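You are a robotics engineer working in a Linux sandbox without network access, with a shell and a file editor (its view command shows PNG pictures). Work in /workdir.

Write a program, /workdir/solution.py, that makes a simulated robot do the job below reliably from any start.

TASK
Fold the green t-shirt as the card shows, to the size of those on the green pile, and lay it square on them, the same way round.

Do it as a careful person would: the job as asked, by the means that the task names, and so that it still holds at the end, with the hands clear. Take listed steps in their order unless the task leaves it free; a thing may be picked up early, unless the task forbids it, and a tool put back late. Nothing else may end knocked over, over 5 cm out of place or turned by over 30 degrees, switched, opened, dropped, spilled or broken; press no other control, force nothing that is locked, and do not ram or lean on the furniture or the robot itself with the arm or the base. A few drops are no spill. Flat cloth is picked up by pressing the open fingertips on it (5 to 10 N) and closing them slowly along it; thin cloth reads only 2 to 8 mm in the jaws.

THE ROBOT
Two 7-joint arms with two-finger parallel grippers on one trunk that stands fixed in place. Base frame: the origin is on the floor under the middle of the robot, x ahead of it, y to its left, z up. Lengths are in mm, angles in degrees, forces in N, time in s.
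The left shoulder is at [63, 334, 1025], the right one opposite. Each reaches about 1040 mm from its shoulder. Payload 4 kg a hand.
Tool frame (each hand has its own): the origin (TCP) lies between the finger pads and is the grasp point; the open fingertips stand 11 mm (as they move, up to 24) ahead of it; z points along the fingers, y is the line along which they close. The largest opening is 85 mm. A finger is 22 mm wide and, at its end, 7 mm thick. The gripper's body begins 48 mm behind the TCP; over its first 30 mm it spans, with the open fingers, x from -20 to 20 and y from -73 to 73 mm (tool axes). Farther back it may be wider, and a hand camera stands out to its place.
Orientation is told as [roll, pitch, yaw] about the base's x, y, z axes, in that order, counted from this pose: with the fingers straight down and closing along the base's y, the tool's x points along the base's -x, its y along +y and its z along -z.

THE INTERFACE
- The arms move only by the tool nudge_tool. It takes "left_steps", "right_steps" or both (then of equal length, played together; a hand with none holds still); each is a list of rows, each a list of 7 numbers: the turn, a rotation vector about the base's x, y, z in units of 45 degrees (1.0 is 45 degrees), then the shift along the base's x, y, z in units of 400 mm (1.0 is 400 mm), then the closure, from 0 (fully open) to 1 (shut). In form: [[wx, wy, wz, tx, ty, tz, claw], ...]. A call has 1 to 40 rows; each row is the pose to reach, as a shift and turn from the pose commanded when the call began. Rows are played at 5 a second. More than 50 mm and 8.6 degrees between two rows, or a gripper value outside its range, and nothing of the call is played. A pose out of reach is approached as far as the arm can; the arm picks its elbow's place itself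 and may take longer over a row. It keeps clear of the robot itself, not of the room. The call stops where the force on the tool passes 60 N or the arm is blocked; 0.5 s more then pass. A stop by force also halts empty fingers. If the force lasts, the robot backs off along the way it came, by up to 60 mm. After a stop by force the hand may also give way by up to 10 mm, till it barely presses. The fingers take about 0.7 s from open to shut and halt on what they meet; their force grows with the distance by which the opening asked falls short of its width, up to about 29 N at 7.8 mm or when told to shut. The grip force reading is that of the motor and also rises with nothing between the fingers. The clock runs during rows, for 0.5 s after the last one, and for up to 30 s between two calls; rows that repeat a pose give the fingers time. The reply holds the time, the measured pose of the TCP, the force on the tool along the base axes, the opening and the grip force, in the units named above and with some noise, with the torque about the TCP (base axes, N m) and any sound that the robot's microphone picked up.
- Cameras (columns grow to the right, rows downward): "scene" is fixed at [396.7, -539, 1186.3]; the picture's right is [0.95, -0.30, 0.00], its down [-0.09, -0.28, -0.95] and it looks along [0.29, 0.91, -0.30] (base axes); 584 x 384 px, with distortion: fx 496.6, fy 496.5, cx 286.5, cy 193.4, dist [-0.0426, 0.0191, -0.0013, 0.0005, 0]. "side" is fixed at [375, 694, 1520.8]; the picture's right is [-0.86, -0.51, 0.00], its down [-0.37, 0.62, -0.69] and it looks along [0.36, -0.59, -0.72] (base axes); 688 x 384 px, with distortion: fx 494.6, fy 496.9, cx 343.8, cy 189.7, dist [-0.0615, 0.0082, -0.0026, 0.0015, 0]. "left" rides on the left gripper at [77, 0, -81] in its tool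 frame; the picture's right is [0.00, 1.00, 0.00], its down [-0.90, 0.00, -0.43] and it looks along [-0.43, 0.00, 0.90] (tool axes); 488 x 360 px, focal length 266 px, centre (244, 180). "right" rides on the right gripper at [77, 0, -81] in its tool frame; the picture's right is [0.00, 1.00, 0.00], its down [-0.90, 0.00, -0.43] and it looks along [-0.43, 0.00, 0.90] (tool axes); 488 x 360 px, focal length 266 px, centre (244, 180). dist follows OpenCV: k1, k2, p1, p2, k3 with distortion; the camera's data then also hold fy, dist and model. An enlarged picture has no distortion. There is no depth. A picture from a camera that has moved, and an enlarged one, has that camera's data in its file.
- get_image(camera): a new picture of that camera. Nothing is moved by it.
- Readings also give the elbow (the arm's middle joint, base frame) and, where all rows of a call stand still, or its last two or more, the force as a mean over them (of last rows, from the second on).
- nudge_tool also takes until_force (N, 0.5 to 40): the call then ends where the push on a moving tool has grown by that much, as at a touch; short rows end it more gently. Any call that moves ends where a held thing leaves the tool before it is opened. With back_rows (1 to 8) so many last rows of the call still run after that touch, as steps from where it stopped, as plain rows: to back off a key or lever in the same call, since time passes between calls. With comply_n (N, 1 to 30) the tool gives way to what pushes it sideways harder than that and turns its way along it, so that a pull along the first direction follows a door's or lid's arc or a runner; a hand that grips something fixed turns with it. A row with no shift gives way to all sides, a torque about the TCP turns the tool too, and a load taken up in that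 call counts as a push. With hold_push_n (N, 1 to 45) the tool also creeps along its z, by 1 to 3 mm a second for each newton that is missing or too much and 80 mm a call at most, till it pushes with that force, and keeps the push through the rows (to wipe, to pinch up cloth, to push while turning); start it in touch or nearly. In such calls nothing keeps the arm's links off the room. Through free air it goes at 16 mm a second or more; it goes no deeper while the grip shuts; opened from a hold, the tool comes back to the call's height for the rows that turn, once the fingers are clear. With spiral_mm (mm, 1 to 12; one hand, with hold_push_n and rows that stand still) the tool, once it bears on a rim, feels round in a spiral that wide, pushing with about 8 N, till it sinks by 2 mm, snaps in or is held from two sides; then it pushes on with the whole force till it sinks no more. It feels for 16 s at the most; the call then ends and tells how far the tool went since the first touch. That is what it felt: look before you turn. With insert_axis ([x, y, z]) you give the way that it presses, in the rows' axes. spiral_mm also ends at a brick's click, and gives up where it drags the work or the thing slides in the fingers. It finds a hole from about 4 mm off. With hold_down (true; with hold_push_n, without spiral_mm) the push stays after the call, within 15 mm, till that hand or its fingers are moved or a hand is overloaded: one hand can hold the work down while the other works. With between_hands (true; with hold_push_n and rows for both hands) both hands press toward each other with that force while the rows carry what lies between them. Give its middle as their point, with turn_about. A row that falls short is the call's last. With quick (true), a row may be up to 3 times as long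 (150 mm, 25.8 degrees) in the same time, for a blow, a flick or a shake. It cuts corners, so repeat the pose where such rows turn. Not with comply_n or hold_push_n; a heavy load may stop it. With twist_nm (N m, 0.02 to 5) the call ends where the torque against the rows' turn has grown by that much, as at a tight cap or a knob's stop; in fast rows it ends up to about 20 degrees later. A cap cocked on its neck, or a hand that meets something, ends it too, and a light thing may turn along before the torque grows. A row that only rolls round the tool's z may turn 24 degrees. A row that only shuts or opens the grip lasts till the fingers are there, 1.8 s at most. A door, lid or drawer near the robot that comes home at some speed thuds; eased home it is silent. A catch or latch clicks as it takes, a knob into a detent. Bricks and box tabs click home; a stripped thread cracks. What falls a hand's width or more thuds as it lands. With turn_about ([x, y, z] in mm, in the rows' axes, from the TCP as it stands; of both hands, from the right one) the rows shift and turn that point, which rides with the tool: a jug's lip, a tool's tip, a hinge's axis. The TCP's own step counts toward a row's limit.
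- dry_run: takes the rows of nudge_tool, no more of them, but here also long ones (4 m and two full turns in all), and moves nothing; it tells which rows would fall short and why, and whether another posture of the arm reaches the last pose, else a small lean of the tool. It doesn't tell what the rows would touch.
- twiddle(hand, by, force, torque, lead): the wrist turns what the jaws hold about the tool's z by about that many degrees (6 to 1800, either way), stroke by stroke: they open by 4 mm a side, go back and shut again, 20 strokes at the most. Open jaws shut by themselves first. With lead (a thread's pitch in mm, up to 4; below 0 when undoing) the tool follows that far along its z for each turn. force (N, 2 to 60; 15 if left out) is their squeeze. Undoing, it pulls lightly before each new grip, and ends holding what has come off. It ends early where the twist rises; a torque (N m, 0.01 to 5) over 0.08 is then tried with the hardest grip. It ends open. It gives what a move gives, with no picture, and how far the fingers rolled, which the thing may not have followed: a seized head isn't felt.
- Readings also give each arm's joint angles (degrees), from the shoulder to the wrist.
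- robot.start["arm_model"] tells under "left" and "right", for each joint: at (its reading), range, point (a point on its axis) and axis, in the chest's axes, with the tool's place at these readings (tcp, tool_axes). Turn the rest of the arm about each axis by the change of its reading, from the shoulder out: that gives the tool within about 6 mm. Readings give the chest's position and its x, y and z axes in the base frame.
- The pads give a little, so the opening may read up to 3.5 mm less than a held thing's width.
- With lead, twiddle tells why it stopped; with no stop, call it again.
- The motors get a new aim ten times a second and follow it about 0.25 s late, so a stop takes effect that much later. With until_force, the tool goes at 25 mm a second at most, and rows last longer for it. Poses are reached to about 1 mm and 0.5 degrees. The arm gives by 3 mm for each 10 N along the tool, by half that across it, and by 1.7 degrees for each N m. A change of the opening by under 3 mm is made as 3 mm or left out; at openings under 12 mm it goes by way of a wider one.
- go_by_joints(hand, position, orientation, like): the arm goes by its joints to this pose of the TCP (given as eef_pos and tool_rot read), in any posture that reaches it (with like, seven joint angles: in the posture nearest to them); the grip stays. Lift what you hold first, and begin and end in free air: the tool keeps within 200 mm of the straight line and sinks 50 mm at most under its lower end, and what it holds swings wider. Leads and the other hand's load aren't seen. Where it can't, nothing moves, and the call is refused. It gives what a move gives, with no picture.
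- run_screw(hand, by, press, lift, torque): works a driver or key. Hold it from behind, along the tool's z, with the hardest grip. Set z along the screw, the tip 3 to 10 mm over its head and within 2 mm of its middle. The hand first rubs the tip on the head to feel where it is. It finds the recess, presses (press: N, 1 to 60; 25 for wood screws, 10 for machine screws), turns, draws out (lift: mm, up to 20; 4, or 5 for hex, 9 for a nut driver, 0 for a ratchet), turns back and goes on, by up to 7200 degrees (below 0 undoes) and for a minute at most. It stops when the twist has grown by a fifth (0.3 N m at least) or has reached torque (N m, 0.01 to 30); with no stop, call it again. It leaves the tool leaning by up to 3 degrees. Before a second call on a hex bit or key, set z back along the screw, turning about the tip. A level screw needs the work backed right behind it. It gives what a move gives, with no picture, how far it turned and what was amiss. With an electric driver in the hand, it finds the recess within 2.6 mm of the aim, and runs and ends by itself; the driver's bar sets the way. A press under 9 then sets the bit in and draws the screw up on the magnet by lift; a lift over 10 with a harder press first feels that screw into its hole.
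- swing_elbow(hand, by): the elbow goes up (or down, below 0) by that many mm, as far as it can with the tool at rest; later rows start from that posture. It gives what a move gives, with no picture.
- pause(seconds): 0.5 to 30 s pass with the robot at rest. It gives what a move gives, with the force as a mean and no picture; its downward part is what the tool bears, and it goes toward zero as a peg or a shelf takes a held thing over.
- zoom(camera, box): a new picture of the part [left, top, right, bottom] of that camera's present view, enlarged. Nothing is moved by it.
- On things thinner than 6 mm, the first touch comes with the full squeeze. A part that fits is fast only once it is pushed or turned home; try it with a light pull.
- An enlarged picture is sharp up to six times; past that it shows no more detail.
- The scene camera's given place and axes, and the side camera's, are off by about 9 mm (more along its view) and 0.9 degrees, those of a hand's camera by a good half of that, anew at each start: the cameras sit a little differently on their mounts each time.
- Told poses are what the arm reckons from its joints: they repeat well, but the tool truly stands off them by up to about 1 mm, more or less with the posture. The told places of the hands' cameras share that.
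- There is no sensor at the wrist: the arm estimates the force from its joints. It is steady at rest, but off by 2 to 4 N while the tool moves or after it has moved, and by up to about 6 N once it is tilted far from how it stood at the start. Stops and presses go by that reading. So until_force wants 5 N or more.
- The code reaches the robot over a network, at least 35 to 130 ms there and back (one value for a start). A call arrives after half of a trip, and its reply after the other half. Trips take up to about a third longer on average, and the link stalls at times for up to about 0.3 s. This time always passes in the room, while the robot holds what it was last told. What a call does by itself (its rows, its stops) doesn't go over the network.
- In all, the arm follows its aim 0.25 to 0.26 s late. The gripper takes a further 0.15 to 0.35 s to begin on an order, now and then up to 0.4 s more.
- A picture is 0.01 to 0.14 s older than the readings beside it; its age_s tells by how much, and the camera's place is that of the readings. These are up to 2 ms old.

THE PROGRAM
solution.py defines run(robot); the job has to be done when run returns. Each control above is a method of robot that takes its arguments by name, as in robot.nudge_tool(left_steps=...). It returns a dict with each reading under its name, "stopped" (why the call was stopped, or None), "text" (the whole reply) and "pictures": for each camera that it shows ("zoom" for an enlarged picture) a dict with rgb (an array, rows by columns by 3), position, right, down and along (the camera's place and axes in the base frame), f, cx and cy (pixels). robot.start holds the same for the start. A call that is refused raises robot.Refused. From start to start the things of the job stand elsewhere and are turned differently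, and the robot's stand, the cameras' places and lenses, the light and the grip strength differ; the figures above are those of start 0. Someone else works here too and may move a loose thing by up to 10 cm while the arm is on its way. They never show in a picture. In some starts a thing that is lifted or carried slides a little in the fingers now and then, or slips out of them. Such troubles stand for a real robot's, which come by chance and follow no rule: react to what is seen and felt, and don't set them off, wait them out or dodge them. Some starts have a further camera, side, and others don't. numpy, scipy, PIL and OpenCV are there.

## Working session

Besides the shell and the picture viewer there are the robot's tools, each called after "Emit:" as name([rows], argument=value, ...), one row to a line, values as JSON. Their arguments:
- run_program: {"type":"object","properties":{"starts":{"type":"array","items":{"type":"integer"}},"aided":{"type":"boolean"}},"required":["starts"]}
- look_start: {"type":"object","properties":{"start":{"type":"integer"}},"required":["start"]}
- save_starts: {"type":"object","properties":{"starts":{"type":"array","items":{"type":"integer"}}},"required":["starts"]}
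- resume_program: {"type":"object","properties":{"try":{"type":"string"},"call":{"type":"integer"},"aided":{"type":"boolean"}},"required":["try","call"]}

Start 0 reads:
time: 0.0
left_eef_pos: [493.9, 347.1, 1008.5]
left_tool_rot: [0.0, 0.0, 0.1]
left_ft_force: [0.0, 0.0, 0.0]
left_torque: [0.0, 0.0, 0.0]
left_opening: 85.2
left_gripper_force: 0.0
left_joint angles: [35.1, 25.0, 55.5, 91.7, -21.2, 74.6, -156.4]
left_elbow: [214.1, 230.9, 1403.9]
right_eef_pos: [373.8, -44.2, 1046.0]
right_tool_rot: [0.0, 0.0, 0.0]
right_ft_force: [0.0, 0.0, 0.0]
right_torque: [0.0, 0.0, 0.0]
right_opening: 85.2
right_gripper_force: 0.0
right_joint angles: [35.7, 16.7, -8.8, 86.8, 2.6, 76.6, 135.3]
right_elbow: [160.9, -264.0, 1427.9]
chest position: [0.1, 0.1, 1024.8]
chest axes: [[1.0, 0.0, 0.0], [0.0, 1.0, 0.0], [0.0, 0.0, 1.0]]
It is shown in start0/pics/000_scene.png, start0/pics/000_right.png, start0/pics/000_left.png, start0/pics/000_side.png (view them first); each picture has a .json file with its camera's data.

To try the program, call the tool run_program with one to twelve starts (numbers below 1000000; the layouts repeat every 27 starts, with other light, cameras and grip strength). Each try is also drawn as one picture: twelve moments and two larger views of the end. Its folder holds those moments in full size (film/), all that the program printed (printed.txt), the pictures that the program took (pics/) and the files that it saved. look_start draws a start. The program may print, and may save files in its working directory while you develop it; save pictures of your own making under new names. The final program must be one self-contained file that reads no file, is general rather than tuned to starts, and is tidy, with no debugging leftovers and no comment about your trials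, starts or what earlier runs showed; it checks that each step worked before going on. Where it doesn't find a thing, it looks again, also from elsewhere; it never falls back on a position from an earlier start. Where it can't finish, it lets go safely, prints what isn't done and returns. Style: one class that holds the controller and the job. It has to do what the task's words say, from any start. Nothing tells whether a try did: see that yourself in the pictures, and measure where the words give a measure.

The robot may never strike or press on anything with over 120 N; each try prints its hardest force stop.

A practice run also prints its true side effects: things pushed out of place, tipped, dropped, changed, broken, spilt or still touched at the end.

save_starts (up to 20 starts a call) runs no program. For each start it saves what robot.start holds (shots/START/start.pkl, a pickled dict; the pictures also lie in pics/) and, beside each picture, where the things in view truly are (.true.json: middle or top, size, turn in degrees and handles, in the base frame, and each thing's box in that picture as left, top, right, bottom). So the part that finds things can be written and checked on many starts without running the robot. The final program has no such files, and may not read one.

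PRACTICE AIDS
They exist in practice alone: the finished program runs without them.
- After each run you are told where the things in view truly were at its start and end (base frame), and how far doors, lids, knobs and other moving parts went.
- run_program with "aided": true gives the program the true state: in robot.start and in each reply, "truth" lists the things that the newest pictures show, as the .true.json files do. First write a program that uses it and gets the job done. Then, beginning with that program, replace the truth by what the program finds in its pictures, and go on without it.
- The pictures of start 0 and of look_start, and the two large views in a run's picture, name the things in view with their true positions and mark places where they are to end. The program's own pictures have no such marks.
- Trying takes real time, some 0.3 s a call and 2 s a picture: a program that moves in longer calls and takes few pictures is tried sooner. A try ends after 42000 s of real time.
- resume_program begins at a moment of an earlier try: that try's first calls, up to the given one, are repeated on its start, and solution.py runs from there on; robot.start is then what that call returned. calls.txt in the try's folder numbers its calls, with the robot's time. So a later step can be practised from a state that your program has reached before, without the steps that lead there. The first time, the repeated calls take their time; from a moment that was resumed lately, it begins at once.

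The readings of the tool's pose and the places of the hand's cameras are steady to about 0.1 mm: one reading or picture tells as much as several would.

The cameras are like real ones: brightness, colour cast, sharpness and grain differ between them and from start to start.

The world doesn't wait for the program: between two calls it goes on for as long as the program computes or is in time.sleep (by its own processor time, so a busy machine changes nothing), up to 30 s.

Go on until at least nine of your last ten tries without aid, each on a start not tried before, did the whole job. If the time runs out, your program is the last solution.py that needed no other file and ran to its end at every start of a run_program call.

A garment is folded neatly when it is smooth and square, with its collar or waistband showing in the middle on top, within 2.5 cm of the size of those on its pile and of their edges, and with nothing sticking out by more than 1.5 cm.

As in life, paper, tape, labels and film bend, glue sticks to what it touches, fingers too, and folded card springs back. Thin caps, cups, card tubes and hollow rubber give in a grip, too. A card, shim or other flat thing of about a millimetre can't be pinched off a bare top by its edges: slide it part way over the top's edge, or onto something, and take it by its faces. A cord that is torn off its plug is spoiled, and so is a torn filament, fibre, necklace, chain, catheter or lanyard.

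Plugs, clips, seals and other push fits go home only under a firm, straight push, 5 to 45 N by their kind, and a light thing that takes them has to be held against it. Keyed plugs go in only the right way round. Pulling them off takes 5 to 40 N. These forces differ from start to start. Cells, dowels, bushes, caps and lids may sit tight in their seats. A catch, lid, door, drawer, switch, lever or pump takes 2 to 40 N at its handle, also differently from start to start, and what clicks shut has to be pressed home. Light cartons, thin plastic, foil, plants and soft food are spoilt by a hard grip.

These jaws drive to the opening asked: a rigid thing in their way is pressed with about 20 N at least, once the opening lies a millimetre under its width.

```bash
cd /workdir; ls -laR . | head -50; cat start0/pics/*.json; nproc; free -g; python3 -V; pip list 2>/dev/null
```

```text
.:
total 16
drwxr-xr-x  4 agent agent 4096 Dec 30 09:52 .
drwxr-xr-x 22 root  root  4096 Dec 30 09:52 ..
drwxr-xr-x  2 agent agent 4096 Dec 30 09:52 pics
drwxr-xr-x  3 agent agent 4096 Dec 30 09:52 start0

./pics:
total 8
drwxr-xr-x 2 agent agent 4096 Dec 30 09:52 .
drwxr-xr-x 4 agent agent 4096 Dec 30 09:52 ..

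./start0:
total 12
drwxr-xr-x 3 agent agent 4096 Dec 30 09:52 .
drwxr-xr-x 4 agent agent 4096 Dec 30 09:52 ..
drwxr-xr-x 2 agent agent 4096 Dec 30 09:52 pics

./start0/pics:
total 964
drwxr-xr-x 2 agent agent   4096 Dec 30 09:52 .
drwxr-xr-x 3 agent agent   4096 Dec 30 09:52 ..
-rw-r--r-- 1 agent agent    194 Jan  1  1970 000_left.json
-rw-r--r-- 1 agent agent 190722 Jan  1  1970 000_left.png
-rw-r--r-- 1 agent agent    192 Jan  1  1970 000_right.json
-rw-r--r-- 1 agent agent 188357 Jan  1  1970 000_right.png
-rw-r--r-- 1 agent agent    275 Jan  1  1970 000_scene.json
-rw-r--r-- 1 agent agent 272027 Jan  1  1970 000_scene.png
-rw-r--r-- 1 agent agent    275 Jan  1  1970 000_side.json
-rw-r--r-- 1 agent agent 307178 Jan  1  1970 000_side.png
{"position": [417.7, 345.9, 1090.1], "right": [-0.0014, 1.0, -0.0001], "down": [0.9026, 0.0013, 0.4306], "along": [0.4306, 0.0005, -0.9026], "f": 265.9, "cx": 244.0, "cy": 180.0, "age_s": 0.027}{"position": [297.6, -43.5, 1127.4], "right": [-0.0, 1.0, -0.0002], "down": [0.9026, 0.0001, 0.4306], "along": [0.4306, -0.0002, -0.9026], "f": 265.9, "cx": 244.0, "cy": 180.0, "age_s": 0.023}{"position": [396.7, -539.0, 1186.3], "right": [0.9527, -0.3039, 0.0], "down": [-0.0902, -0.2827, -0.955], "along": [0.2902, 0.9098, -0.2968], "f": 496.6, "cx": 286.5, "cy": 193.4, "fy": 496.5, "dist": [-0.0426, 0.0191, -0.0013, 0.0005, 0], "model": "radial", "age_s": 0.041}{"position": [375.0, 694.0, 1520.8], "right": [-0.8577, -0.5141, 0.0], "down": [-0.3704, 0.618, -0.6935], "along": [0.3565, -0.5948, -0.7205], "f": 494.6, "cx": 343.8, "cy": 189.7, "fy": 496.9, "dist": [-0.0615, 0.0082, -0.0026, 0.0015, 0], "model": "radial", "age_s": 0.038}2
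               total        used        free      shared  buff/cache   available
Mem:               3           0           3           0           0           3
Swap:              0           0           0
Python 3.13.15
```

View /workdir/start0/pics/000_scene.png

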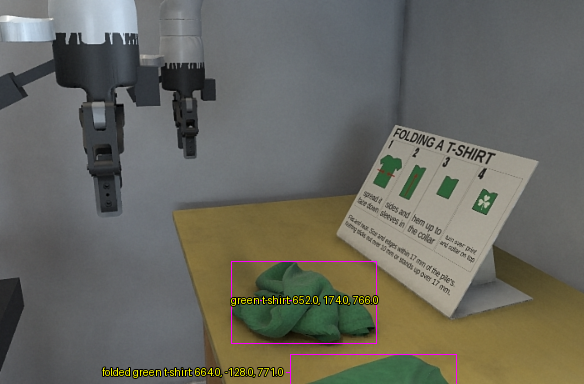

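View /workdir/start0/pics/000_side.png

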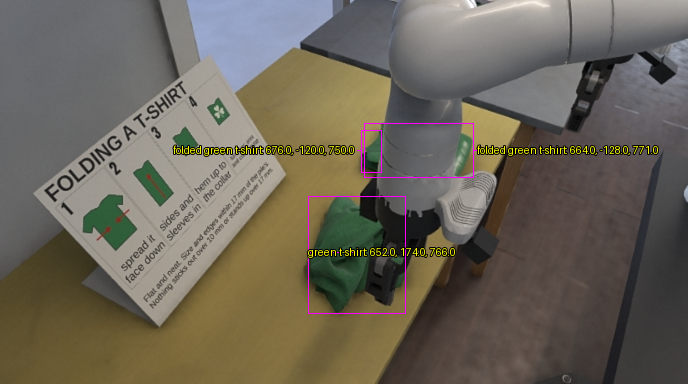

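View /workdir/start0/pics/000_left.png

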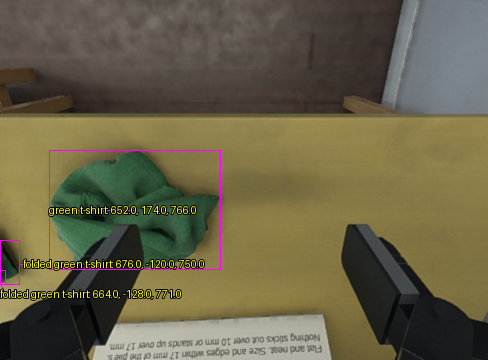

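View /workdir/start0/pics/000_right.png

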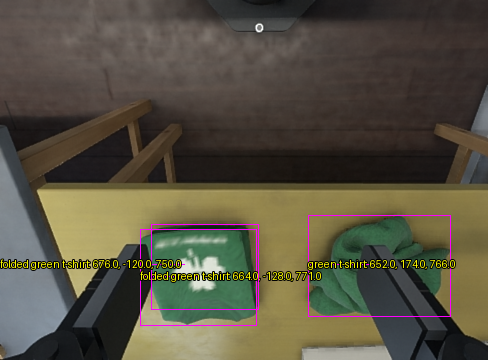

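Emit:
save_starts(starts=[0,1,2,3,4,5,6,7,8,9,10,11,12,13])

```text
shots/0: start.pkl, pics/000_scene.true.json, pics/000_right.true.json, pics/000_left.true.json, pics/000_side.true.json
shots/1: start.pkl, pics/000_scene.true.json, pics/000_right.true.json, pics/000_left.true.json, pics/000_side.true.json
shots/2: start.pkl, pics/000_scene.true.json, pics/000_right.true.json, pics/000_left.true.json, pics/000_side.true.json
shots/3: start.pkl, pics/000_scene.true.json, pics/000_right.true.json, pics/000_left.true.json, pics/000_side.true.json
shots/4: start.pkl, pics/000_scene.true.json, pics/000_right.true.json, pics/000_left.true.json, pics/000_side.true.json
shots/5: start.pkl, pics/000_scene.true.json, pics/000_right.true.json, pics/000_left.true.json, pics/000_side.true.json
shots/6: start.pkl, pics/000_scene.true.json, pics/000_right.true.json, pics/000_left.true.json, pics/000_side.true.json
shots/7: start.pkl, pics/000_scene.true.json, pics/000_right.true.json, pics/000_left.true.json, pics/000_side.true.json
shots/8: start.pkl, pics/000_scene.true.json, pics/000_right.true.json, pics/000_left.true.json, pics/000_side.true.json
shots/9: start.pkl, pics/000_scene.true.json, pics/000_right.true.json, pics/000_left.true.json, pics/000_side.true.json
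shots/10: start.pkl, pics/000_scene.true.json, pics/000_right.true.json, pics/000_left.true.json, pics/000_side.true.json
shots/11: start.pkl, pics/000_scene.true.json, pics/000_right.true.json, pics/000_left.true.json, pics/000_side.true.json
shots/12: start.pkl, pics/000_scene.true.json, pics/000_right.true.json, pics/000_left.true.json, pics/000_side.true.json
shots/13: start.pkl, pics/000_scene.true.json, pics/000_right.true.json, pics/000_left.true.json, pics/000_side.true.json
```

Emit:
look_start(start=1)

```text
time: 0.0
left_eef_pos: [488.1, 360.5, 1046.9]
left_tool_rot: [0.0, -0.1, 0.0]
left_ft_force: [0.0, 0.0, 0.0]
left_torque: [0.0, 0.0, 0.0]
left_opening: 85.1
left_gripper_force: 0.1
left_joint angles: [23.6, 18.8, 38.9, 87.1, -12.0, 78.2, -163.7]
left_elbow: [191.0, 280.1, 1422.0]
right_eef_pos: [374.2, -32.3, 1021.1]
right_tool_rot: [-0.1, 0.1, 0.1]
right_ft_force: [0.0, 0.0, 0.0]
right_torque: [0.0, 0.0, 0.0]
right_opening: 85.1
right_gripper_force: 0.1
right_joint angles: [37.6, 18.8, -7.8, 88.6, 2.6, 72.9, 134.3]
right_elbow: [170.2, -251.9, 1422.8]
chest position: [0.0, 0.1, 1024.8]
chest axes: [[1.0, 0.0004, 0.0], [-0.0004, 1.0, 0.0], [0.0, 0.0, 1.0]]
pictures: runs/002_start1/pics/000_scene.png, runs/002_start1/pics/000_right.png, runs/002_start1/pics/000_left.png, runs/002_start1/pics/000_side.png
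```

Emit:
save_starts(starts=[14,15,16,17,18,19,20,21,22,23,24,25,26])

```text
shots/14: start.pkl, pics/000_scene.true.json, pics/000_right.true.json, pics/000_left.true.json, pics/000_side.true.json
shots/15: start.pkl, pics/000_scene.true.json, pics/000_right.true.json, pics/000_left.true.json, pics/000_side.true.json
shots/16: start.pkl, pics/000_scene.true.json, pics/000_right.true.json, pics/000_left.true.json, pics/000_side.true.json
shots/17: start.pkl, pics/000_scene.true.json, pics/000_right.true.json, pics/000_left.true.json, pics/000_side.true.json
shots/18: start.pkl, pics/000_scene.true.json, pics/000_right.true.json, pics/000_left.true.json, pics/000_side.true.json
shots/19: start.pkl, pics/000_scene.true.json, pics/000_right.true.json, pics/000_left.true.json, pics/000_side.true.json
shots/20: start.pkl, pics/000_scene.true.json, pics/000_right.true.json, pics/000_left.true.json, pics/000_side.true.json
shots/21: start.pkl, pics/000_scene.true.json, pics/000_right.true.json, pics/000_left.true.json, pics/000_side.true.json
shots/22: start.pkl, pics/000_scene.true.json, pics/000_right.true.json, pics/000_left.true.json, pics/000_side.true.json
shots/23: start.pkl, pics/000_scene.true.json, pics/000_right.true.json, pics/000_left.true.json, pics/000_side.true.json
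shots/24: start.pkl, pics/000_scene.true.json, pics/000_right.true.json, pics/000_left.true.json, pics/000_side.true.json
shots/25: start.pkl, pics/000_scene.true.json, pics/000_right.true.json, pics/000_left.true.json, pics/000_side.true.json
shots/26: start.pkl, pics/000_scene.true.json, pics/000_right.true.json, pics/000_left.true.json, pics/000_side.true.json
```

```bash
cd /workdir; mkdir -p dev; cat > dev/mont.py <<'E'
import pickle,cv2,numpy as np,json,glob
def load(i): return pickle.load(open(f'shots/{i}/start.pkl','rb'))
for g in range(0,27,4):
    rows=[]
    for i in range(g,min(27,g+4)):
        s=load(i); r=[]
        for c in ['scene','side','left','right']:
            if c in s['pictures']:
                im=s['pictures'][c]['rgb'][:,:,::-1].copy()
                im=cv2.resize(im,(int(im.shape[1]*330/im.shape[0]),330),interpolation=cv2.INTER_AREA)
            else: im=np.zeros((330,500,3),np.uint8)
            cv2.putText(im,f'{i} {c}',(5,20),0,0.7,(0,0,255),2); r.append(im)
        r=np.hstack(r); o=np.zeros((330,2100,3),np.uint8); o[:,:min(2100,r.shape[1])]=r[:,:2100]; rows.append(o)
    cv2.imwrite(f'dev/m{g}.jpg',np.vstack(rows))
for i in range(27):
    s=load(i); seen={}
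    for f in glob.glob(f'shots/{i}/pics/*.true.json'):
        for t in json.load(open(f))['things']:
            seen[(t['name'],tuple(t.get('centre',t.get('top',[0]))))]=t
    print(i,s['left_eef_pos'],s['right_eef_pos'],s['chest position'],list(s['pictures']))
    for k,t in seen.items(): print('    ',{a:b for a,b in t.items() if a not in('box','corners','own_corners')})
E
python3 dev/mont.py
```

```text
0 [493.9, 347.1, 1008.5] [373.8, -44.2, 1046.0] [0.1, 0.1, 1024.8] ['scene', 'right', 'left', 'side']
     {'name': 'green t-shirt', 'centre': [652.0, 174.0, 766.0], 'top_z': 813.0, 'lies_open': 0.24, 'neck': [652.0, 289.0, 741.0]}
     {'name': 'folded green t-shirt', 'centre': [664.0, -128.0, 771.0], 'size': [189.0, 229.0, 21.0], 'yaw': -84.0, 'tilt': 0, 'foot_top_z': [761.0, 782.0]}
     {'name': 'folded green t-shirt', 'centre': [676.0, -120.0, 750.0], 'size': [189.0, 229.0, 21.0], 'yaw': -87.0, 'tilt': 0, 'foot_top_z': [738.0, 762.0]}
1 [488.1, 360.5, 1046.9] [374.2, -32.3, 1021.1] [0.0, 0.1, 1024.8] ['scene', 'right', 'left', 'side']
     {'name': 'green t-shirt', 'centre': [652.0, 174.0, 766.0], 'top_z': 813.0, 'lies_open': 0.24, 'neck': [651.0, 289.0, 741.0]}
     {'name': 'folded green t-shirt', 'centre': [646.0, -72.0, 771.0], 'size': [189.0, 229.0, 21.0], 'yaw': -84.0, 'tilt': 0, 'foot_top_z': [761.0, 782.0]}
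     {'name': 'folded green t-shirt', 'centre': [658.0, -63.0, 750.0], 'size': [189.0, 229.0, 21.0], 'yaw': -86.0, 'tilt': 0, 'foot_top_z': [738.0, 762.0]}
2 [447.1, 385.0, 1048.9] [454.7, -67.9, 1032.7] [0.0, 0.1, 1025.1] ['scene', 'right', 'left', 'side']
     {'name': 'green t-shirt', 'centre': [652.0, 174.0, 766.0], 'top_z': 813.0, 'lies_open': 0.24, 'neck': [652.0, 289.0, 741.0]}
     {'name': 'folded green t-shirt', 'centre': [689.0, -126.0, 771.0], 'size': [189.0, 229.0, 21.0], 'yaw': -75.0, 'tilt': 0, 'foot_top_z': [761.0, 782.0]}
     {'name': 'folded green t-shirt', 'centre': [698.0, -113.0, 750.0], 'size': [189.0, 229.0, 21.0], 'yaw': -77.0, 'tilt': 0, 'foot_top_z': [738.0, 762.0]}
3 [421.5, 343.2, 1099.3] [536.3, -85.9, 1007.1] [-0.0, 0.1, 1024.8] ['scene', 'right', 'left', 'side']
     {'name': 'green t-shirt', 'centre': [652.0, 174.0, 766.0], 'top_z': 813.0, 'lies_open': 0.24, 'neck': [652.0, 289.0, 741.0]}
     {'name': 'folded green t-shirt', 'centre': [647.0, -111.0, 771.0], 'size': [189.0, 229.0, 21.0], 'yaw': -96.0, 'tilt': 0, 'foot_top_z': [761.0, 782.0]}
     {'name': 'folded green t-shirt', 'centre': [657.0, -114.0, 750.0], 'size': [189.0, 229.0, 21.0], 'yaw': -99.0, 'tilt': 0, 'foot_top_z': [738.0, 762.0]}
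4 [495.5, 383.9, 1053.5] [374.9, -33.4, 1024.1] [0.1, -0.0, 1024.9] ['scene', 'right', 'left', 'side']
     {'name': 'green t-shirt', 'centre': [652.0, 174.0, 766.0], 'top_z': 813.0, 'lies_open': 0.24, 'neck': [652.0, 289.0, 741.0]}
     {'name': 'folded green t-shirt', 'centre': [658.0, -120.0, 771.0], 'size': [189.0, 229.0, 21.0], 'yaw': -95.0, 'tilt': 0, 'foot_top_z': [761.0, 782.0]}
     {'name': 'folded green t-shirt', 'centre': [668.0, -122.0, 750.0], 'size': [189.0, 229.0, 21.0], 'yaw': -98.0, 'tilt': 0, 'foot_top_z': [738.0, 762.0]}
5 [448.1, 308.0, 1077.3] [532.8, -108.7, 1021.4] [0.2, -0.2, 1024.9] ['scene', 'right', 'left', 'side']
     {'name': 'green t-shirt', 'centre': [652.0, 174.0, 766.0], 'top_z': 813.0, 'lies_open': 0.24, 'neck': [652.0, 289.0, 741.0]}
     {'name': 'folded green t-shirt', 'centre': [734.0, -88.0, 771.0], 'size': [189.0, 229.0, 21.0], 'yaw': -77.0, 'tilt': 0, 'foot_top_z': [761.0, 782.0]}
     {'name': 'folded green t-shirt', 'centre': [744.0, -75.0, 750.0], 'size': [189.0, 229.0, 21.0], 'yaw': -79.0, 'tilt': 0, 'foot_top_z': [738.0, 762.0]}
6 [461.7, 423.4, 1087.2] [532.6, -107.8, 996.3] [0.1, 0.2, 1024.9] ['scene', 'right', 'left', 'side']
     {'name': 'green t-shirt', 'centre': [652.0, 174.0, 766.0], 'top_z': 813.0, 'lies_open': 0.24, 'neck': [652.0, 289.0, 741.0]}
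     {'name': 'folded green t-shirt', 'centre': [688.0, -105.0, 771.0], 'size': [189.0, 229.0, 21.0], 'yaw': -81.0, 'tilt': 0, 'foot_top_z': [761.0, 782.0]}
     {'name': 'folded green t-shirt', 'centre': [699.0, -94.0, 750.0], 'size': [189.0, 229.0, 21.0], 'yaw': -84.0, 'tilt': 0, 'foot_top_z': [738.0, 762.0]}
7 [445.2, 311.5, 1071.3] [454.0, -72.5, 1055.5] [-0.3, 0.0, 1024.8] ['scene', 'right', 'left', 'side']
     {'name': 'green t-shirt', 'centre': [652.0, 174.0, 766.0], 'top_z': 813.0, 'lies_open': 0.24, 'neck': [651.0, 289.0, 741.0]}
     {'name': 'folded green t-shirt', 'centre': [655.0, -141.0, 771.0], 'size': [189.0, 229.0, 21.0], 'yaw': -85.0, 'tilt': 0, 'foot_top_z': [761.0, 782.0]}
     {'name': 'folded green t-shirt', 'centre': [668.0, -134.0, 750.0], 'size': [189.0, 229.0, 21.0], 'yaw': -88.0, 'tilt': 0, 'foot_top_z': [738.0, 762.0]}
8 [531.6, 464.5, 1038.1] [373.8, -43.5, 1064.5] [0.1, 0.0, 1024.8] ['scene', 'right', 'left', 'side']
     {'name': 'green t-shirt', 'centre': [652.0, 174.0, 766.0], 'top_z': 813.0, 'lies_open': 0.24, 'neck': [652.0, 289.0, 741.0]}
     {'name': 'folded green t-shirt', 'centre': [708.0, -83.0, 771.0], 'size': [189.0, 229.0, 21.0], 'yaw': -68.0, 'tilt': 0, 'foot_top_z': [761.0, 782.0]}
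9 [535.9, 343.1, 1016.2] [452.2, -80.7, 1056.9] [0.1, -0.0, 1024.7] ['scene', 'right', 'left', 'side']
     {'name': 'green t-shirt', 'centre': [652.0, 174.0, 766.0], 'top_z': 813.0, 'lies_open': 0.24, 'neck': [651.0, 289.0, 741.0]}
     {'name': 'folded green t-shirt', 'centre': [683.0, -143.0, 771.0], 'size': [189.0, 229.0, 21.0], 'yaw': -72.0, 'tilt': 0, 'foot_top_z': [761.0, 782.0]}
     {'name': 'folded green t-shirt', 'centre': [692.0, -132.0, 750.0], 'size': [189.0, 229.0, 21.0], 'yaw': -75.0, 'tilt': 0, 'foot_top_z': [738.0, 762.0]}
10 [477.0, 407.2, 1087.5] [450.7, -91.8, 1098.7] [-0.1, -0.2, 1024.9] ['scene', 'right', 'left', 'side']
     {'name': 'green t-shirt', 'centre': [652.0, 174.0, 766.0], 'top_z': 813.0, 'lies_open': 0.24, 'neck': [652.0, 289.0, 741.0]}
     {'name': 'folded green t-shirt', 'centre': [714.0, -120.0, 771.0], 'size': [189.0, 229.0, 21.0], 'yaw': -97.0, 'tilt': 0, 'foot_top_z': [761.0, 782.0]}
     {'name': 'folded green t-shirt', 'centre': [724.0, -124.0, 750.0], 'size': [189.0, 229.0, 21.0], 'yaw': -100.0, 'tilt': 0, 'foot_top_z': [738.0, 762.0]}
11 [457.2, 293.9, 1074.7] [448.9, -99.9, 1092.3] [-0.2, 0.2, 1024.7] ['scene', 'right', 'left', 'side']
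     {'name': 'green t-shirt', 'centre': [652.0, 174.0, 766.0], 'top_z': 813.0, 'lies_open': 0.24, 'neck': [651.0, 289.0, 741.0]}
     {'name': 'folded green t-shirt', 'centre': [660.0, -104.0, 771.0], 'size': [189.0, 229.0, 21.0], 'yaw': -74.0, 'tilt': 0, 'foot_top_z': [761.0, 782.0]}
     {'name': 'folded green t-shirt', 'centre': [670.0, -92.0, 750.0], 'size': [189.0, 229.0, 21.0], 'yaw': -76.0, 'tilt': 0, 'foot_top_z': [738.0, 762.0]}
12 [542.8, 381.1, 1013.8] [374.3, -36.7, 1103.3] [0.0, -0.1, 1024.8] ['scene', 'right', 'left', 'side']
     {'name': 'green t-shirt', 'centre': [652.0, 174.0, 766.0], 'top_z': 813.0, 'lies_open': 0.24, 'neck': [651.0, 289.0, 741.0]}
13 [456.4, 429.7, 1087.7] [372.4, -52.8, 1056.3] [-0.1, -0.0, 1024.8] ['scene', 'right', 'left', 'side']
     {'name': 'green t-shirt', 'centre': [652.0, 174.0, 766.0], 'top_z': 813.0, 'lies_open': 0.24, 'neck': [652.0, 289.0, 741.0]}
14 [473.6, 405.5, 1087.9] [452.5, -80.0, 1079.9] [0.0, 0.1, 1024.9] ['scene', 'right', 'left', 'side']
     {'name': 'green t-shirt', 'centre': [652.0, 174.0, 766.0], 'top_z': 813.0, 'lies_open': 0.24, 'neck': [652.0, 289.0, 741.0]}
     {'name': 'folded green t-shirt', 'centre': [645.0, -141.0, 771.0], 'size': [189.0, 229.0, 21.0], 'yaw': -94.0, 'tilt': 0, 'foot_top_z': [761.0, 782.0]}
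     {'name': 'folded green t-shirt', 'centre': [655.0, -142.0, 750.0], 'size': [189.0, 229.0, 21.0], 'yaw': -96.0, 'tilt': 0, 'foot_top_z': [738.0, 762.0]}
15 [454.0, 298.4, 1065.3] [534.6, -99.4, 1013.2] [-0.0, 0.2, 1024.9] ['scene', 'right', 'left', 'side']
     {'name': 'green t-shirt', 'centre': [652.0, 174.0, 766.0], 'top_z': 813.0, 'lies_open': 0.24, 'neck': [652.0, 289.0, 741.0]}
     {'name': 'folded green t-shirt', 'centre': [721.0, -68.0, 771.0], 'size': [189.0, 229.0, 21.0], 'yaw': -107.0, 'tilt': 0, 'foot_top_z': [761.0, 782.0]}
     {'name': 'folded green t-shirt', 'centre': [730.0, -67.0, 750.0], 'size': [189.0, 229.0, 21.0], 'yaw': -110.0, 'tilt': 0, 'foot_top_z': [738.0, 762.0]}
16 [450.9, 303.9, 1092.3] [453.4, -74.6, 1055.9] [0.1, -0.1, 1024.9] ['scene', 'right', 'left', 'side']
     {'name': 'green t-shirt', 'centre': [652.0, 174.0, 766.0], 'top_z': 813.0, 'lies_open': 0.24, 'neck': [651.0, 289.0, 741.0]}
     {'name': 'folded green t-shirt', 'centre': [682.0, -117.0, 771.0], 'size': [189.0, 229.0, 21.0], 'yaw': -57.0, 'tilt': 0, 'foot_top_z': [761.0, 782.0]}
     {'name': 'folded green t-shirt', 'centre': [687.0, -112.0, 750.0], 'size': [189.0, 229.0, 21.0], 'yaw': -59.0, 'tilt': 0, 'foot_top_z': [738.0, 762.0]}
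17 [482.9, 399.3, 1044.6] [452.4, -79.7, 1070.9] [-0.0, 0.0, 1024.8] ['scene', 'right', 'left', 'side']
     {'name': 'green t-shirt', 'centre': [652.0, 174.0, 766.0], 'top_z': 813.0, 'lies_open': 0.24, 'neck': [651.0, 289.0, 741.0]}
     {'name': 'folded green t-shirt', 'centre': [688.0, -96.0, 771.0], 'size': [189.0, 229.0, 21.0], 'yaw': -76.0, 'tilt': 0, 'foot_top_z': [761.0, 782.0]}
     {'name': 'folded green t-shirt', 'centre': [698.0, -83.0, 750.0], 'size': [189.0, 229.0, 21.0], 'yaw': -79.0, 'tilt': 0, 'foot_top_z': [738.0, 762.0]}
18 [462.4, 396.5, 1101.9] [374.8, -40.6, 1066.4] [-0.0, -0.1, 1024.6] ['scene', 'right', 'left', 'side']
     {'name': 'green t-shirt', 'centre': [652.0, 174.0, 766.0], 'top_z': 813.0, 'lies_open': 0.24, 'neck': [651.0, 289.0, 741.0]}
19 [450.5, 304.3, 1093.4] [455.0, -66.3, 1011.5] [0.0, 0.0, 1024.9] ['scene', 'right', 'left', 'side']
     {'name': 'green t-shirt', 'centre': [652.0, 174.0, 766.0], 'top_z': 813.0, 'lies_open': 0.24, 'neck': [651.0, 289.0, 741.0]}
     {'name': 'folded green t-shirt', 'centre': [659.0, -124.0, 771.0], 'size': [189.0, 229.0, 21.0], 'yaw': -96.0, 'tilt': 0, 'foot_top_z': [761.0, 782.0]}
     {'name': 'folded green t-shirt', 'centre': [669.0, -126.0, 750.0], 'size': [189.0, 229.0, 21.0], 'yaw': -98.0, 'tilt': 0, 'foot_top_z': [738.0, 762.0]}
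20 [549.6, 402.0, 1027.2] [532.5, -106.8, 1008.0] [-0.0, 0.1, 1024.7] ['scene', 'right', 'left', 'side']
     {'name': 'green t-shirt', 'centre': [652.0, 174.0, 766.0], 'top_z': 813.0, 'lies_open': 0.24, 'neck': [652.0, 289.0, 741.0]}
     {'name': 'folded green t-shirt', 'centre': [719.0, -115.0, 771.0], 'size': [189.0, 229.0, 21.0], 'yaw': -73.0, 'tilt': 0, 'foot_top_z': [761.0, 782.0]}
     {'name': 'folded green t-shirt', 'centre': [728.0, -104.0, 750.0], 'size': [189.0, 229.0, 21.0], 'yaw': -75.0, 'tilt': 0, 'foot_top_z': [738.0, 762.0]}
21 [499.1, 380.5, 1044.0] [375.0, -24.4, 1039.0] [0.1, -0.1, 1024.8] ['scene', 'right', 'left', 'side']
     {'name': 'green t-shirt', 'centre': [652.0, 174.0, 766.0], 'top_z': 813.0, 'lies_open': 0.24, 'neck': [651.0, 289.0, 741.0]}
     {'name': 'folded green t-shirt', 'centre': [682.0, -129.0, 771.0], 'size': [189.0, 229.0, 21.0], 'yaw': -83.0, 'tilt': 0, 'foot_top_z': [761.0, 782.0]}
     {'name': 'folded green t-shirt', 'centre': [693.0, -120.0, 750.0], 'size': [189.0, 229.0, 21.0], 'yaw': -86.0, 'tilt': 0, 'foot_top_z': [738.0, 762.0]}
22 [499.1, 379.8, 1001.7] [449.1, -100.2, 1055.5] [-0.0, 0.0, 1024.8] ['scene', 'right', 'left', 'side']
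     {'name': 'green t-shirt', 'centre': [652.0, 174.0, 766.0], 'top_z': 813.0, 'lies_open': 0.24, 'neck': [651.0, 289.0, 741.0]}
     {'name': 'folded green t-shirt', 'centre': [641.0, -98.0, 771.0], 'size': [189.0, 229.0, 21.0], 'yaw': -88.0, 'tilt': 0, 'foot_top_z': [761.0, 782.0]}
     {'name': 'folded green t-shirt', 'centre': [651.0, -94.0, 750.0], 'size': [189.0, 229.0, 21.0], 'yaw': -91.0, 'tilt': 0, 'foot_top_z': [738.0, 762.0]}
23 [529.5, 336.1, 1000.2] [533.7, -101.2, 1015.9] [0.1, 0.1, 1024.8] ['scene', 'right', 'left', 'side']
     {'name': 'green t-shirt', 'centre': [652.0, 174.0, 766.0], 'top_z': 813.0, 'lies_open': 0.24, 'neck': [652.0, 289.0, 741.0]}
     {'name': 'folded green t-shirt', 'centre': [678.0, -59.0, 771.0], 'size': [189.0, 229.0, 21.0], 'yaw': -83.0, 'tilt': 0, 'foot_top_z': [761.0, 782.0]}
     {'name': 'folded green t-shirt', 'centre': [690.0, -49.0, 750.0], 'size': [189.0, 229.0, 21.0], 'yaw': -86.0, 'tilt': 0, 'foot_top_z': [738.0, 762.0]}
24 [478.8, 405.1, 1025.9] [456.0, -56.8, 1004.7] [0.0, 0.0, 1024.8] ['scene', 'right', 'left', 'side']
     {'name': 'green t-shirt', 'centre': [652.0, 174.0, 766.0], 'top_z': 813.0, 'lies_open': 0.24, 'neck': [651.0, 289.0, 741.0]}
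     {'name': 'folded green t-shirt', 'centre': [718.0, -110.0, 771.0], 'size': [189.0, 229.0, 21.0], 'yaw': -107.0, 'tilt': 0, 'foot_top_z': [761.0, 782.0]}
     {'name': 'folded green t-shirt', 'centre': [728.0, -109.0, 750.0], 'size': [189.0, 229.0, 21.0], 'yaw': -109.0, 'tilt': 0, 'foot_top_z': [738.0, 762.0]}
25 [505.6, 364.8, 1069.7] [376.0, -17.5, 1100.0] [-0.1, 0.2, 1024.8] ['scene', 'right', 'left', 'side']
     {'name': 'green t-shirt', 'centre': [652.0, 174.0, 766.0], 'top_z': 813.0, 'lies_open': 0.24, 'neck': [651.0, 289.0, 741.0]}
26 [492.8, 368.4, 1015.3] [374.6, -33.0, 1044.0] [-0.1, -0.1, 1024.9] ['scene', 'right', 'left', 'side']
     {'name': 'green t-shirt', 'centre': [652.0, 174.0, 766.0], 'top_z': 813.0, 'lies_open': 0.24, 'neck': [652.0, 289.0, 741.0]}
     {'name': 'folded green t-shirt', 'centre': [707.0, -69.0, 771.0], 'size': [189.0, 229.0, 21.0], 'yaw': -101.0, 'tilt': 0, 'foot_top_z': [761.0, 782.0]}
```

View /workdir/dev/m0.jpg

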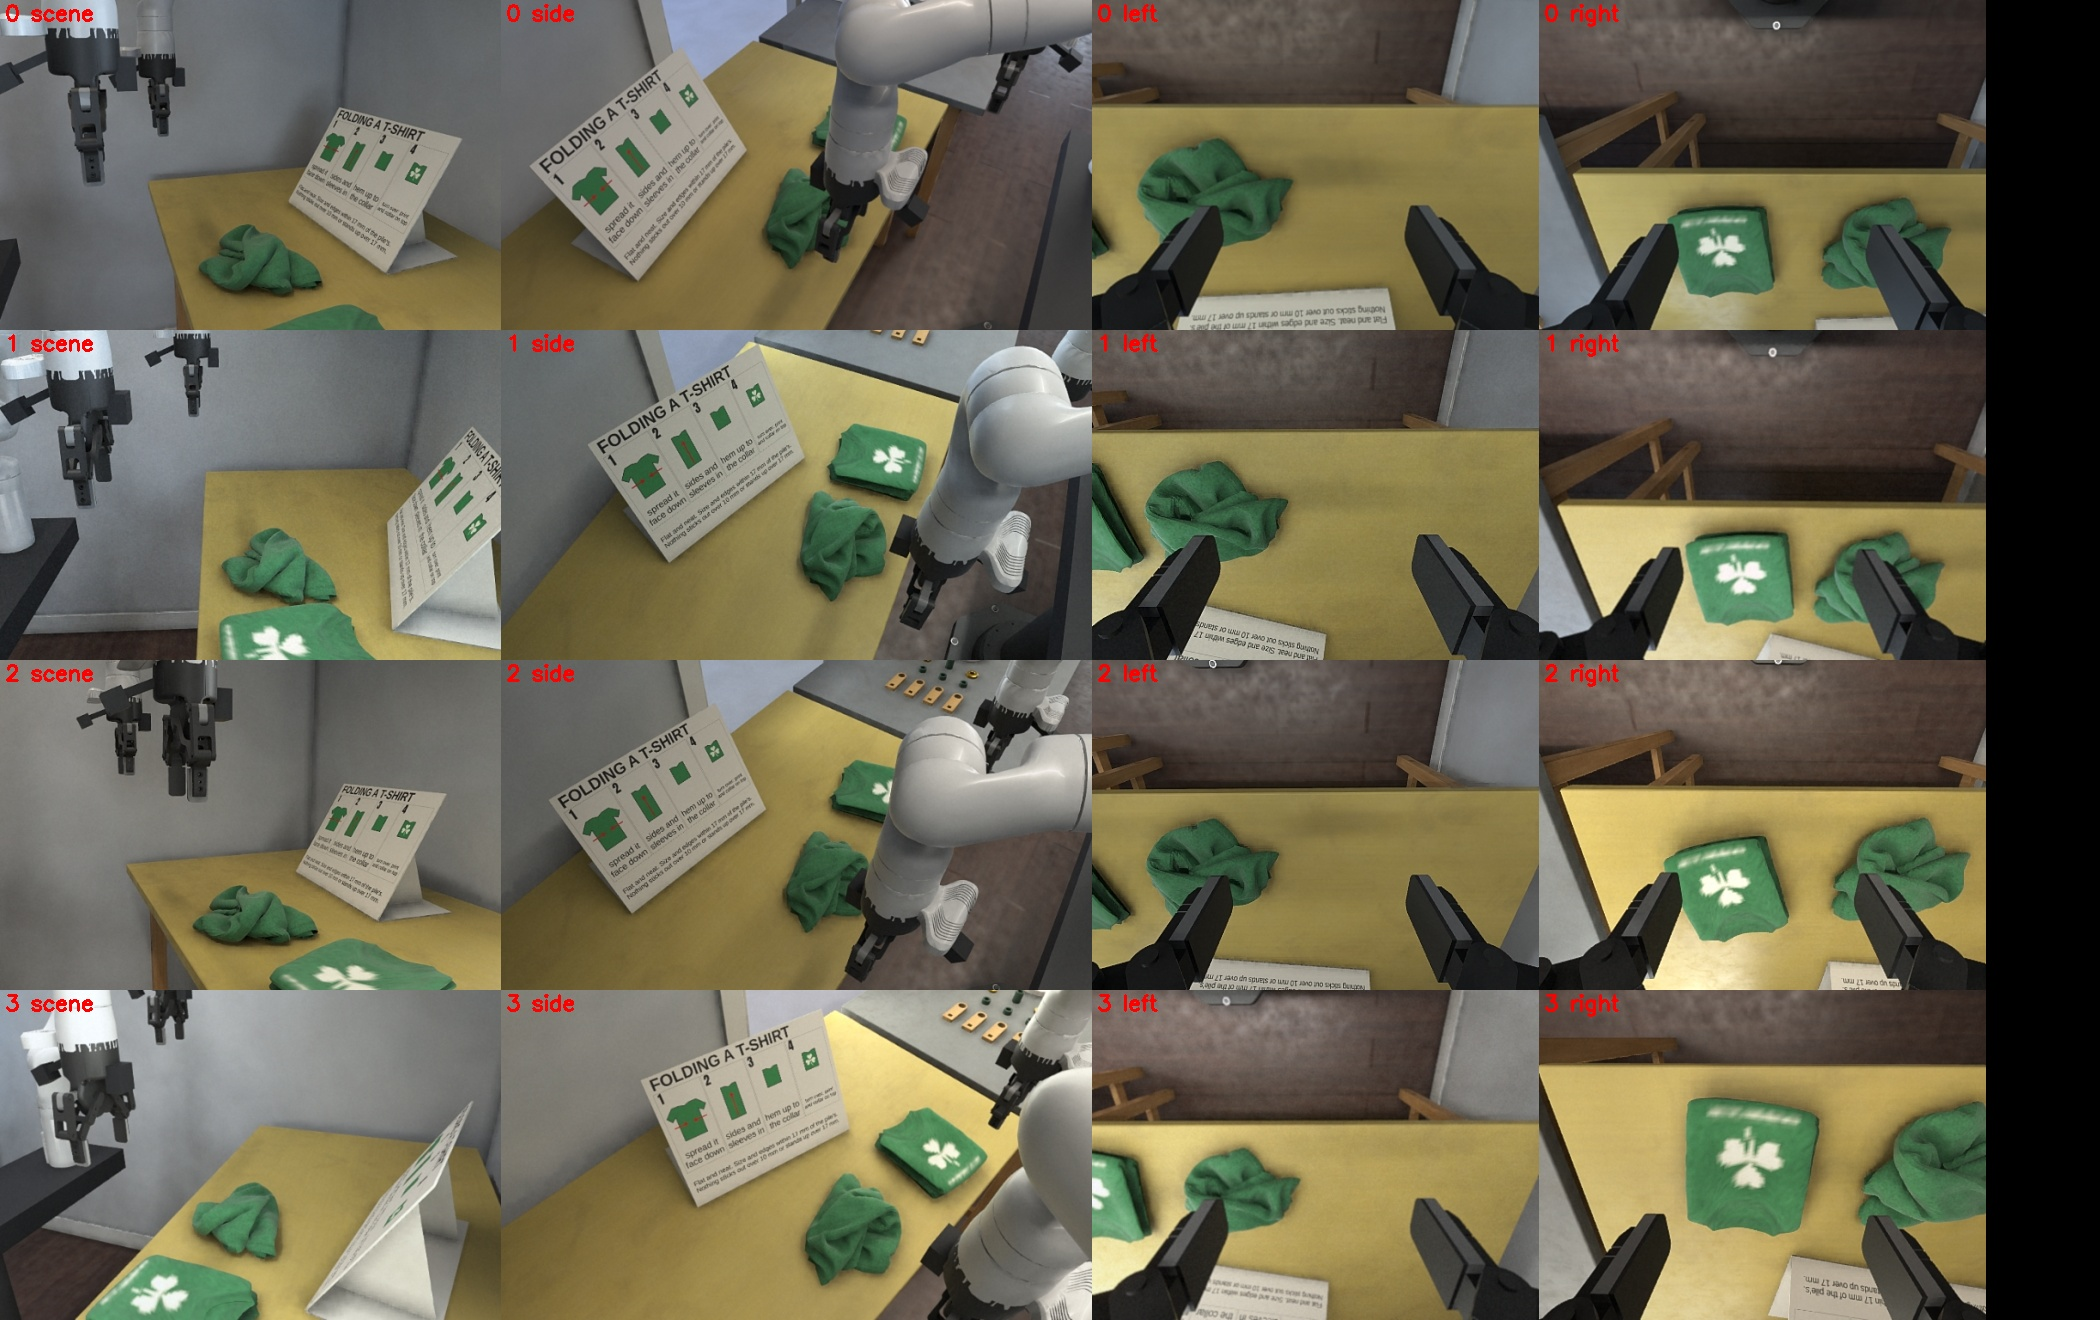

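View /workdir/dev/m12.jpg

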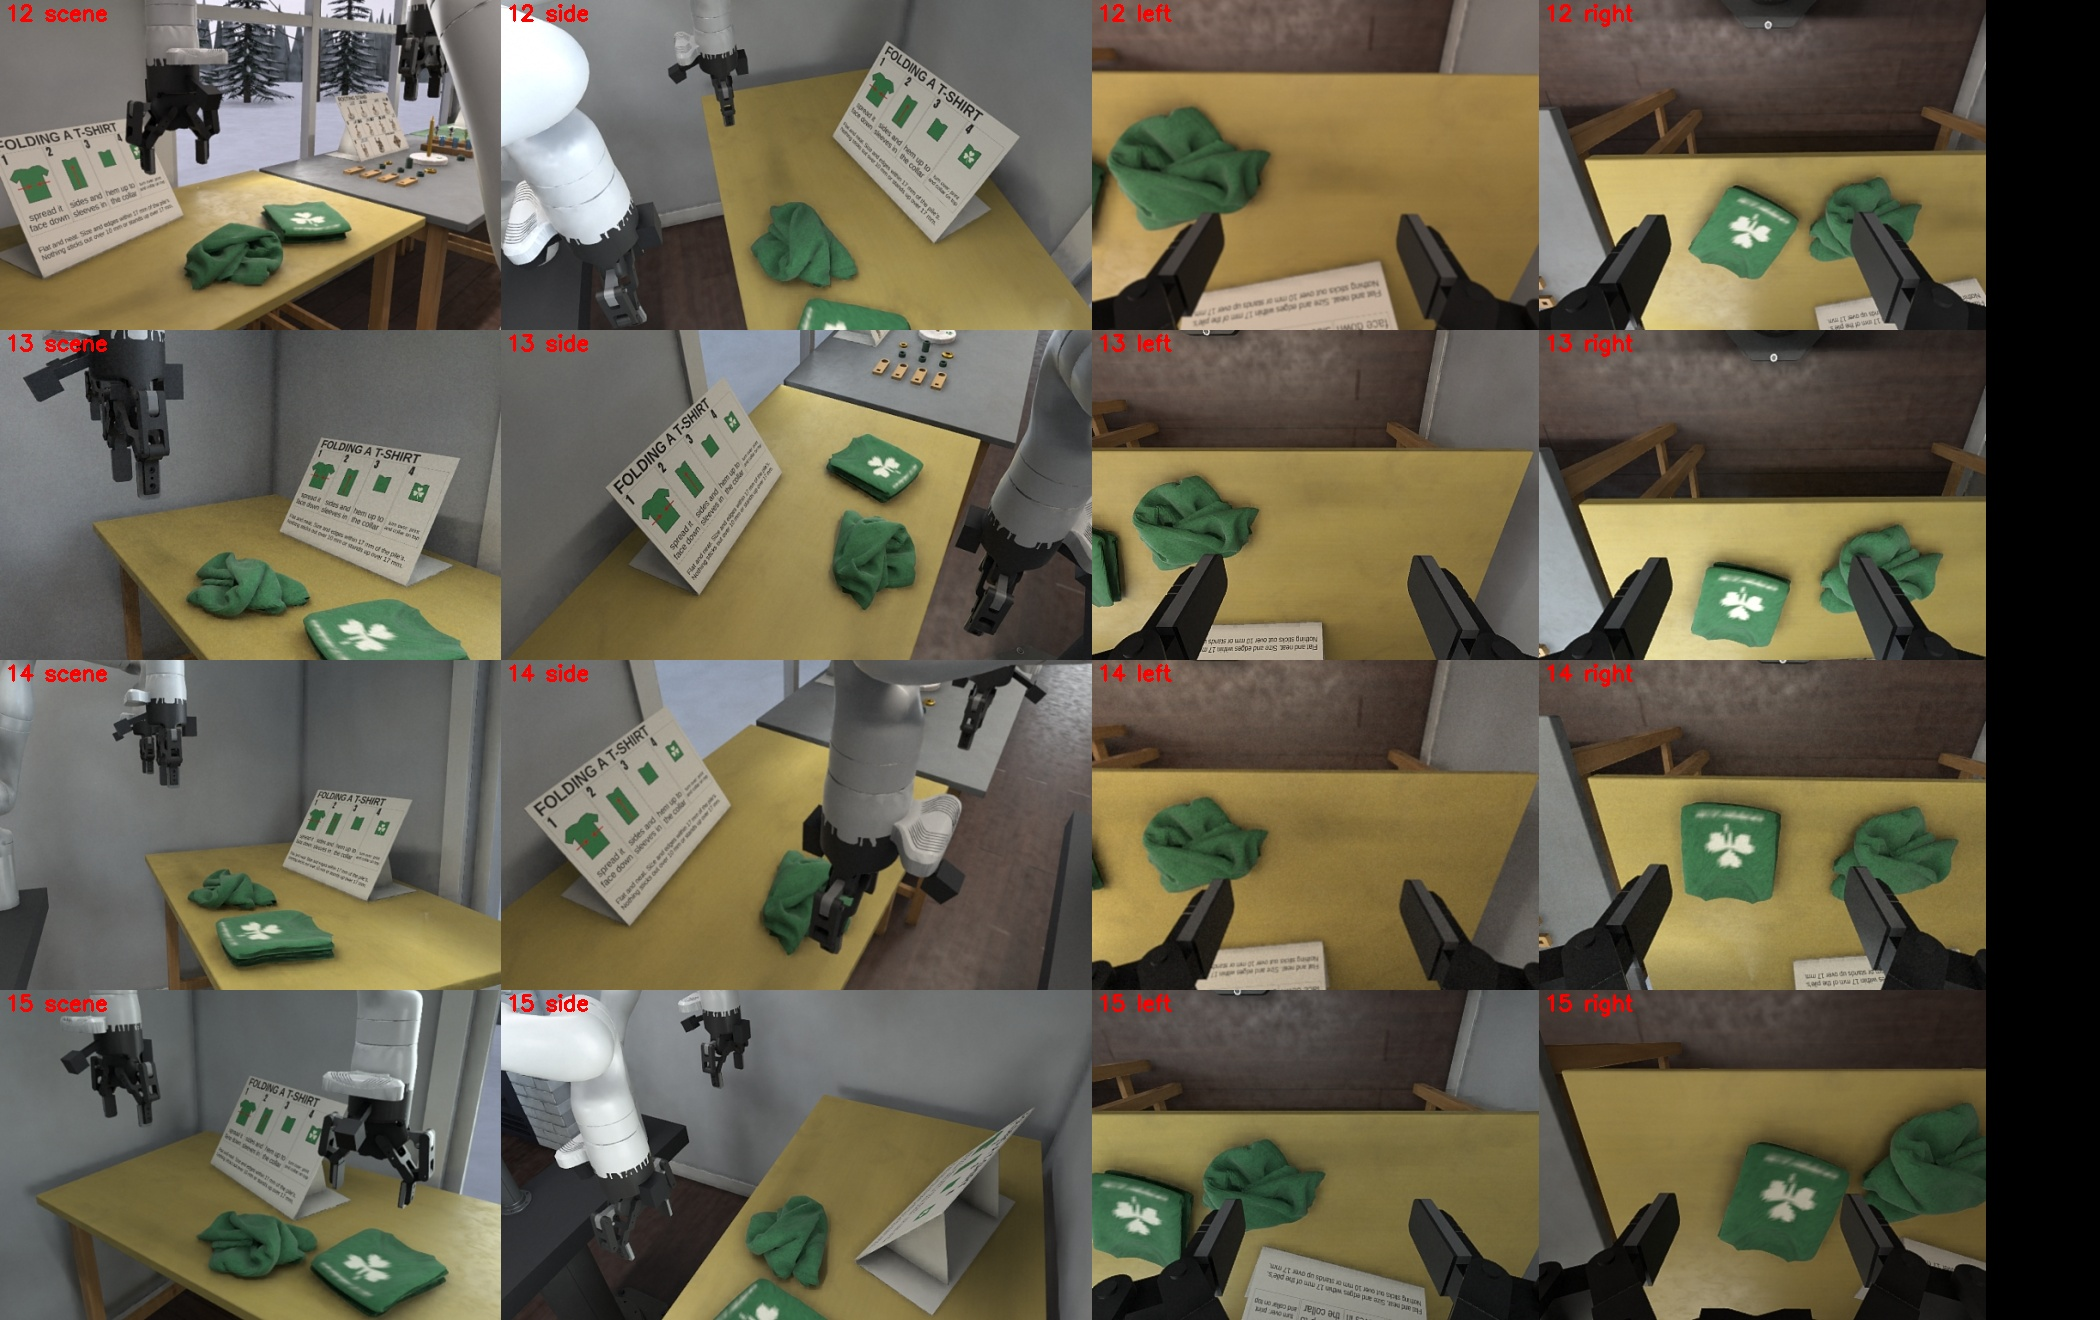

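```bash
cd /workdir; cat > solution.py <<'E'
import numpy as np, time, os, sys, pickle
from scipy.spatial.transform import Rotation as Rot
def run(robot):
    print(os.getcwd(), os.listdir('.'), sys.version, os.path.exists('/workdir/dev'))
    print([a for a in dir(robot) if not a.startswith('__')])
    t=time.time()
    r=robot.zoom(camera='side',box=[20,40,300,340]); print(time.time()-t, r['text'], r['pictures']['zoom']['rgb'].shape,{k:v for k,v in r['pictures']['zoom'].items() if k!='rgb'})
    st=robot.start
    def rows(p0,p1,n): 
        return [[0,0,0,*(((np.array(p1)-np.array(p0))*(i+1)/n)/400).tolist(),0] for i in range(n)]
    t=time.time()
    r=robot.nudge_tool(left_steps=rows(st['left_eef_pos'],[650,500,1200],10),right_steps=rows(st['right_eef_pos'],[650,0,1200],10))
    print(time.time()-t,r['text'],list(r['pictures']), list(r))
    for c in ['left','right','scene','side']:
        t=time.time();q=robot.get_image(camera=c);print(c,time.time()-t,q['text'][:200])
    t=time.time()
    r=robot.zoom(camera='right',box=[0,0,488,360]); print(time.time()-t, r['pictures']['zoom']['rgb'].shape)
    r=robot.zoom(camera='right',box=[244,90,488,270]); print(time.time()-t, r['pictures']['zoom']['rgb'].shape)
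    r=robot.zoom(camera='right',box=[300,120,400,220]); print(time.time()-t, r['pictures']['zoom']['rgb'].shape)
    t=time.time()
    r=robot.pause(seconds=5);print(time.time()-t,r['text'])
E
```

```text
(no output)
```

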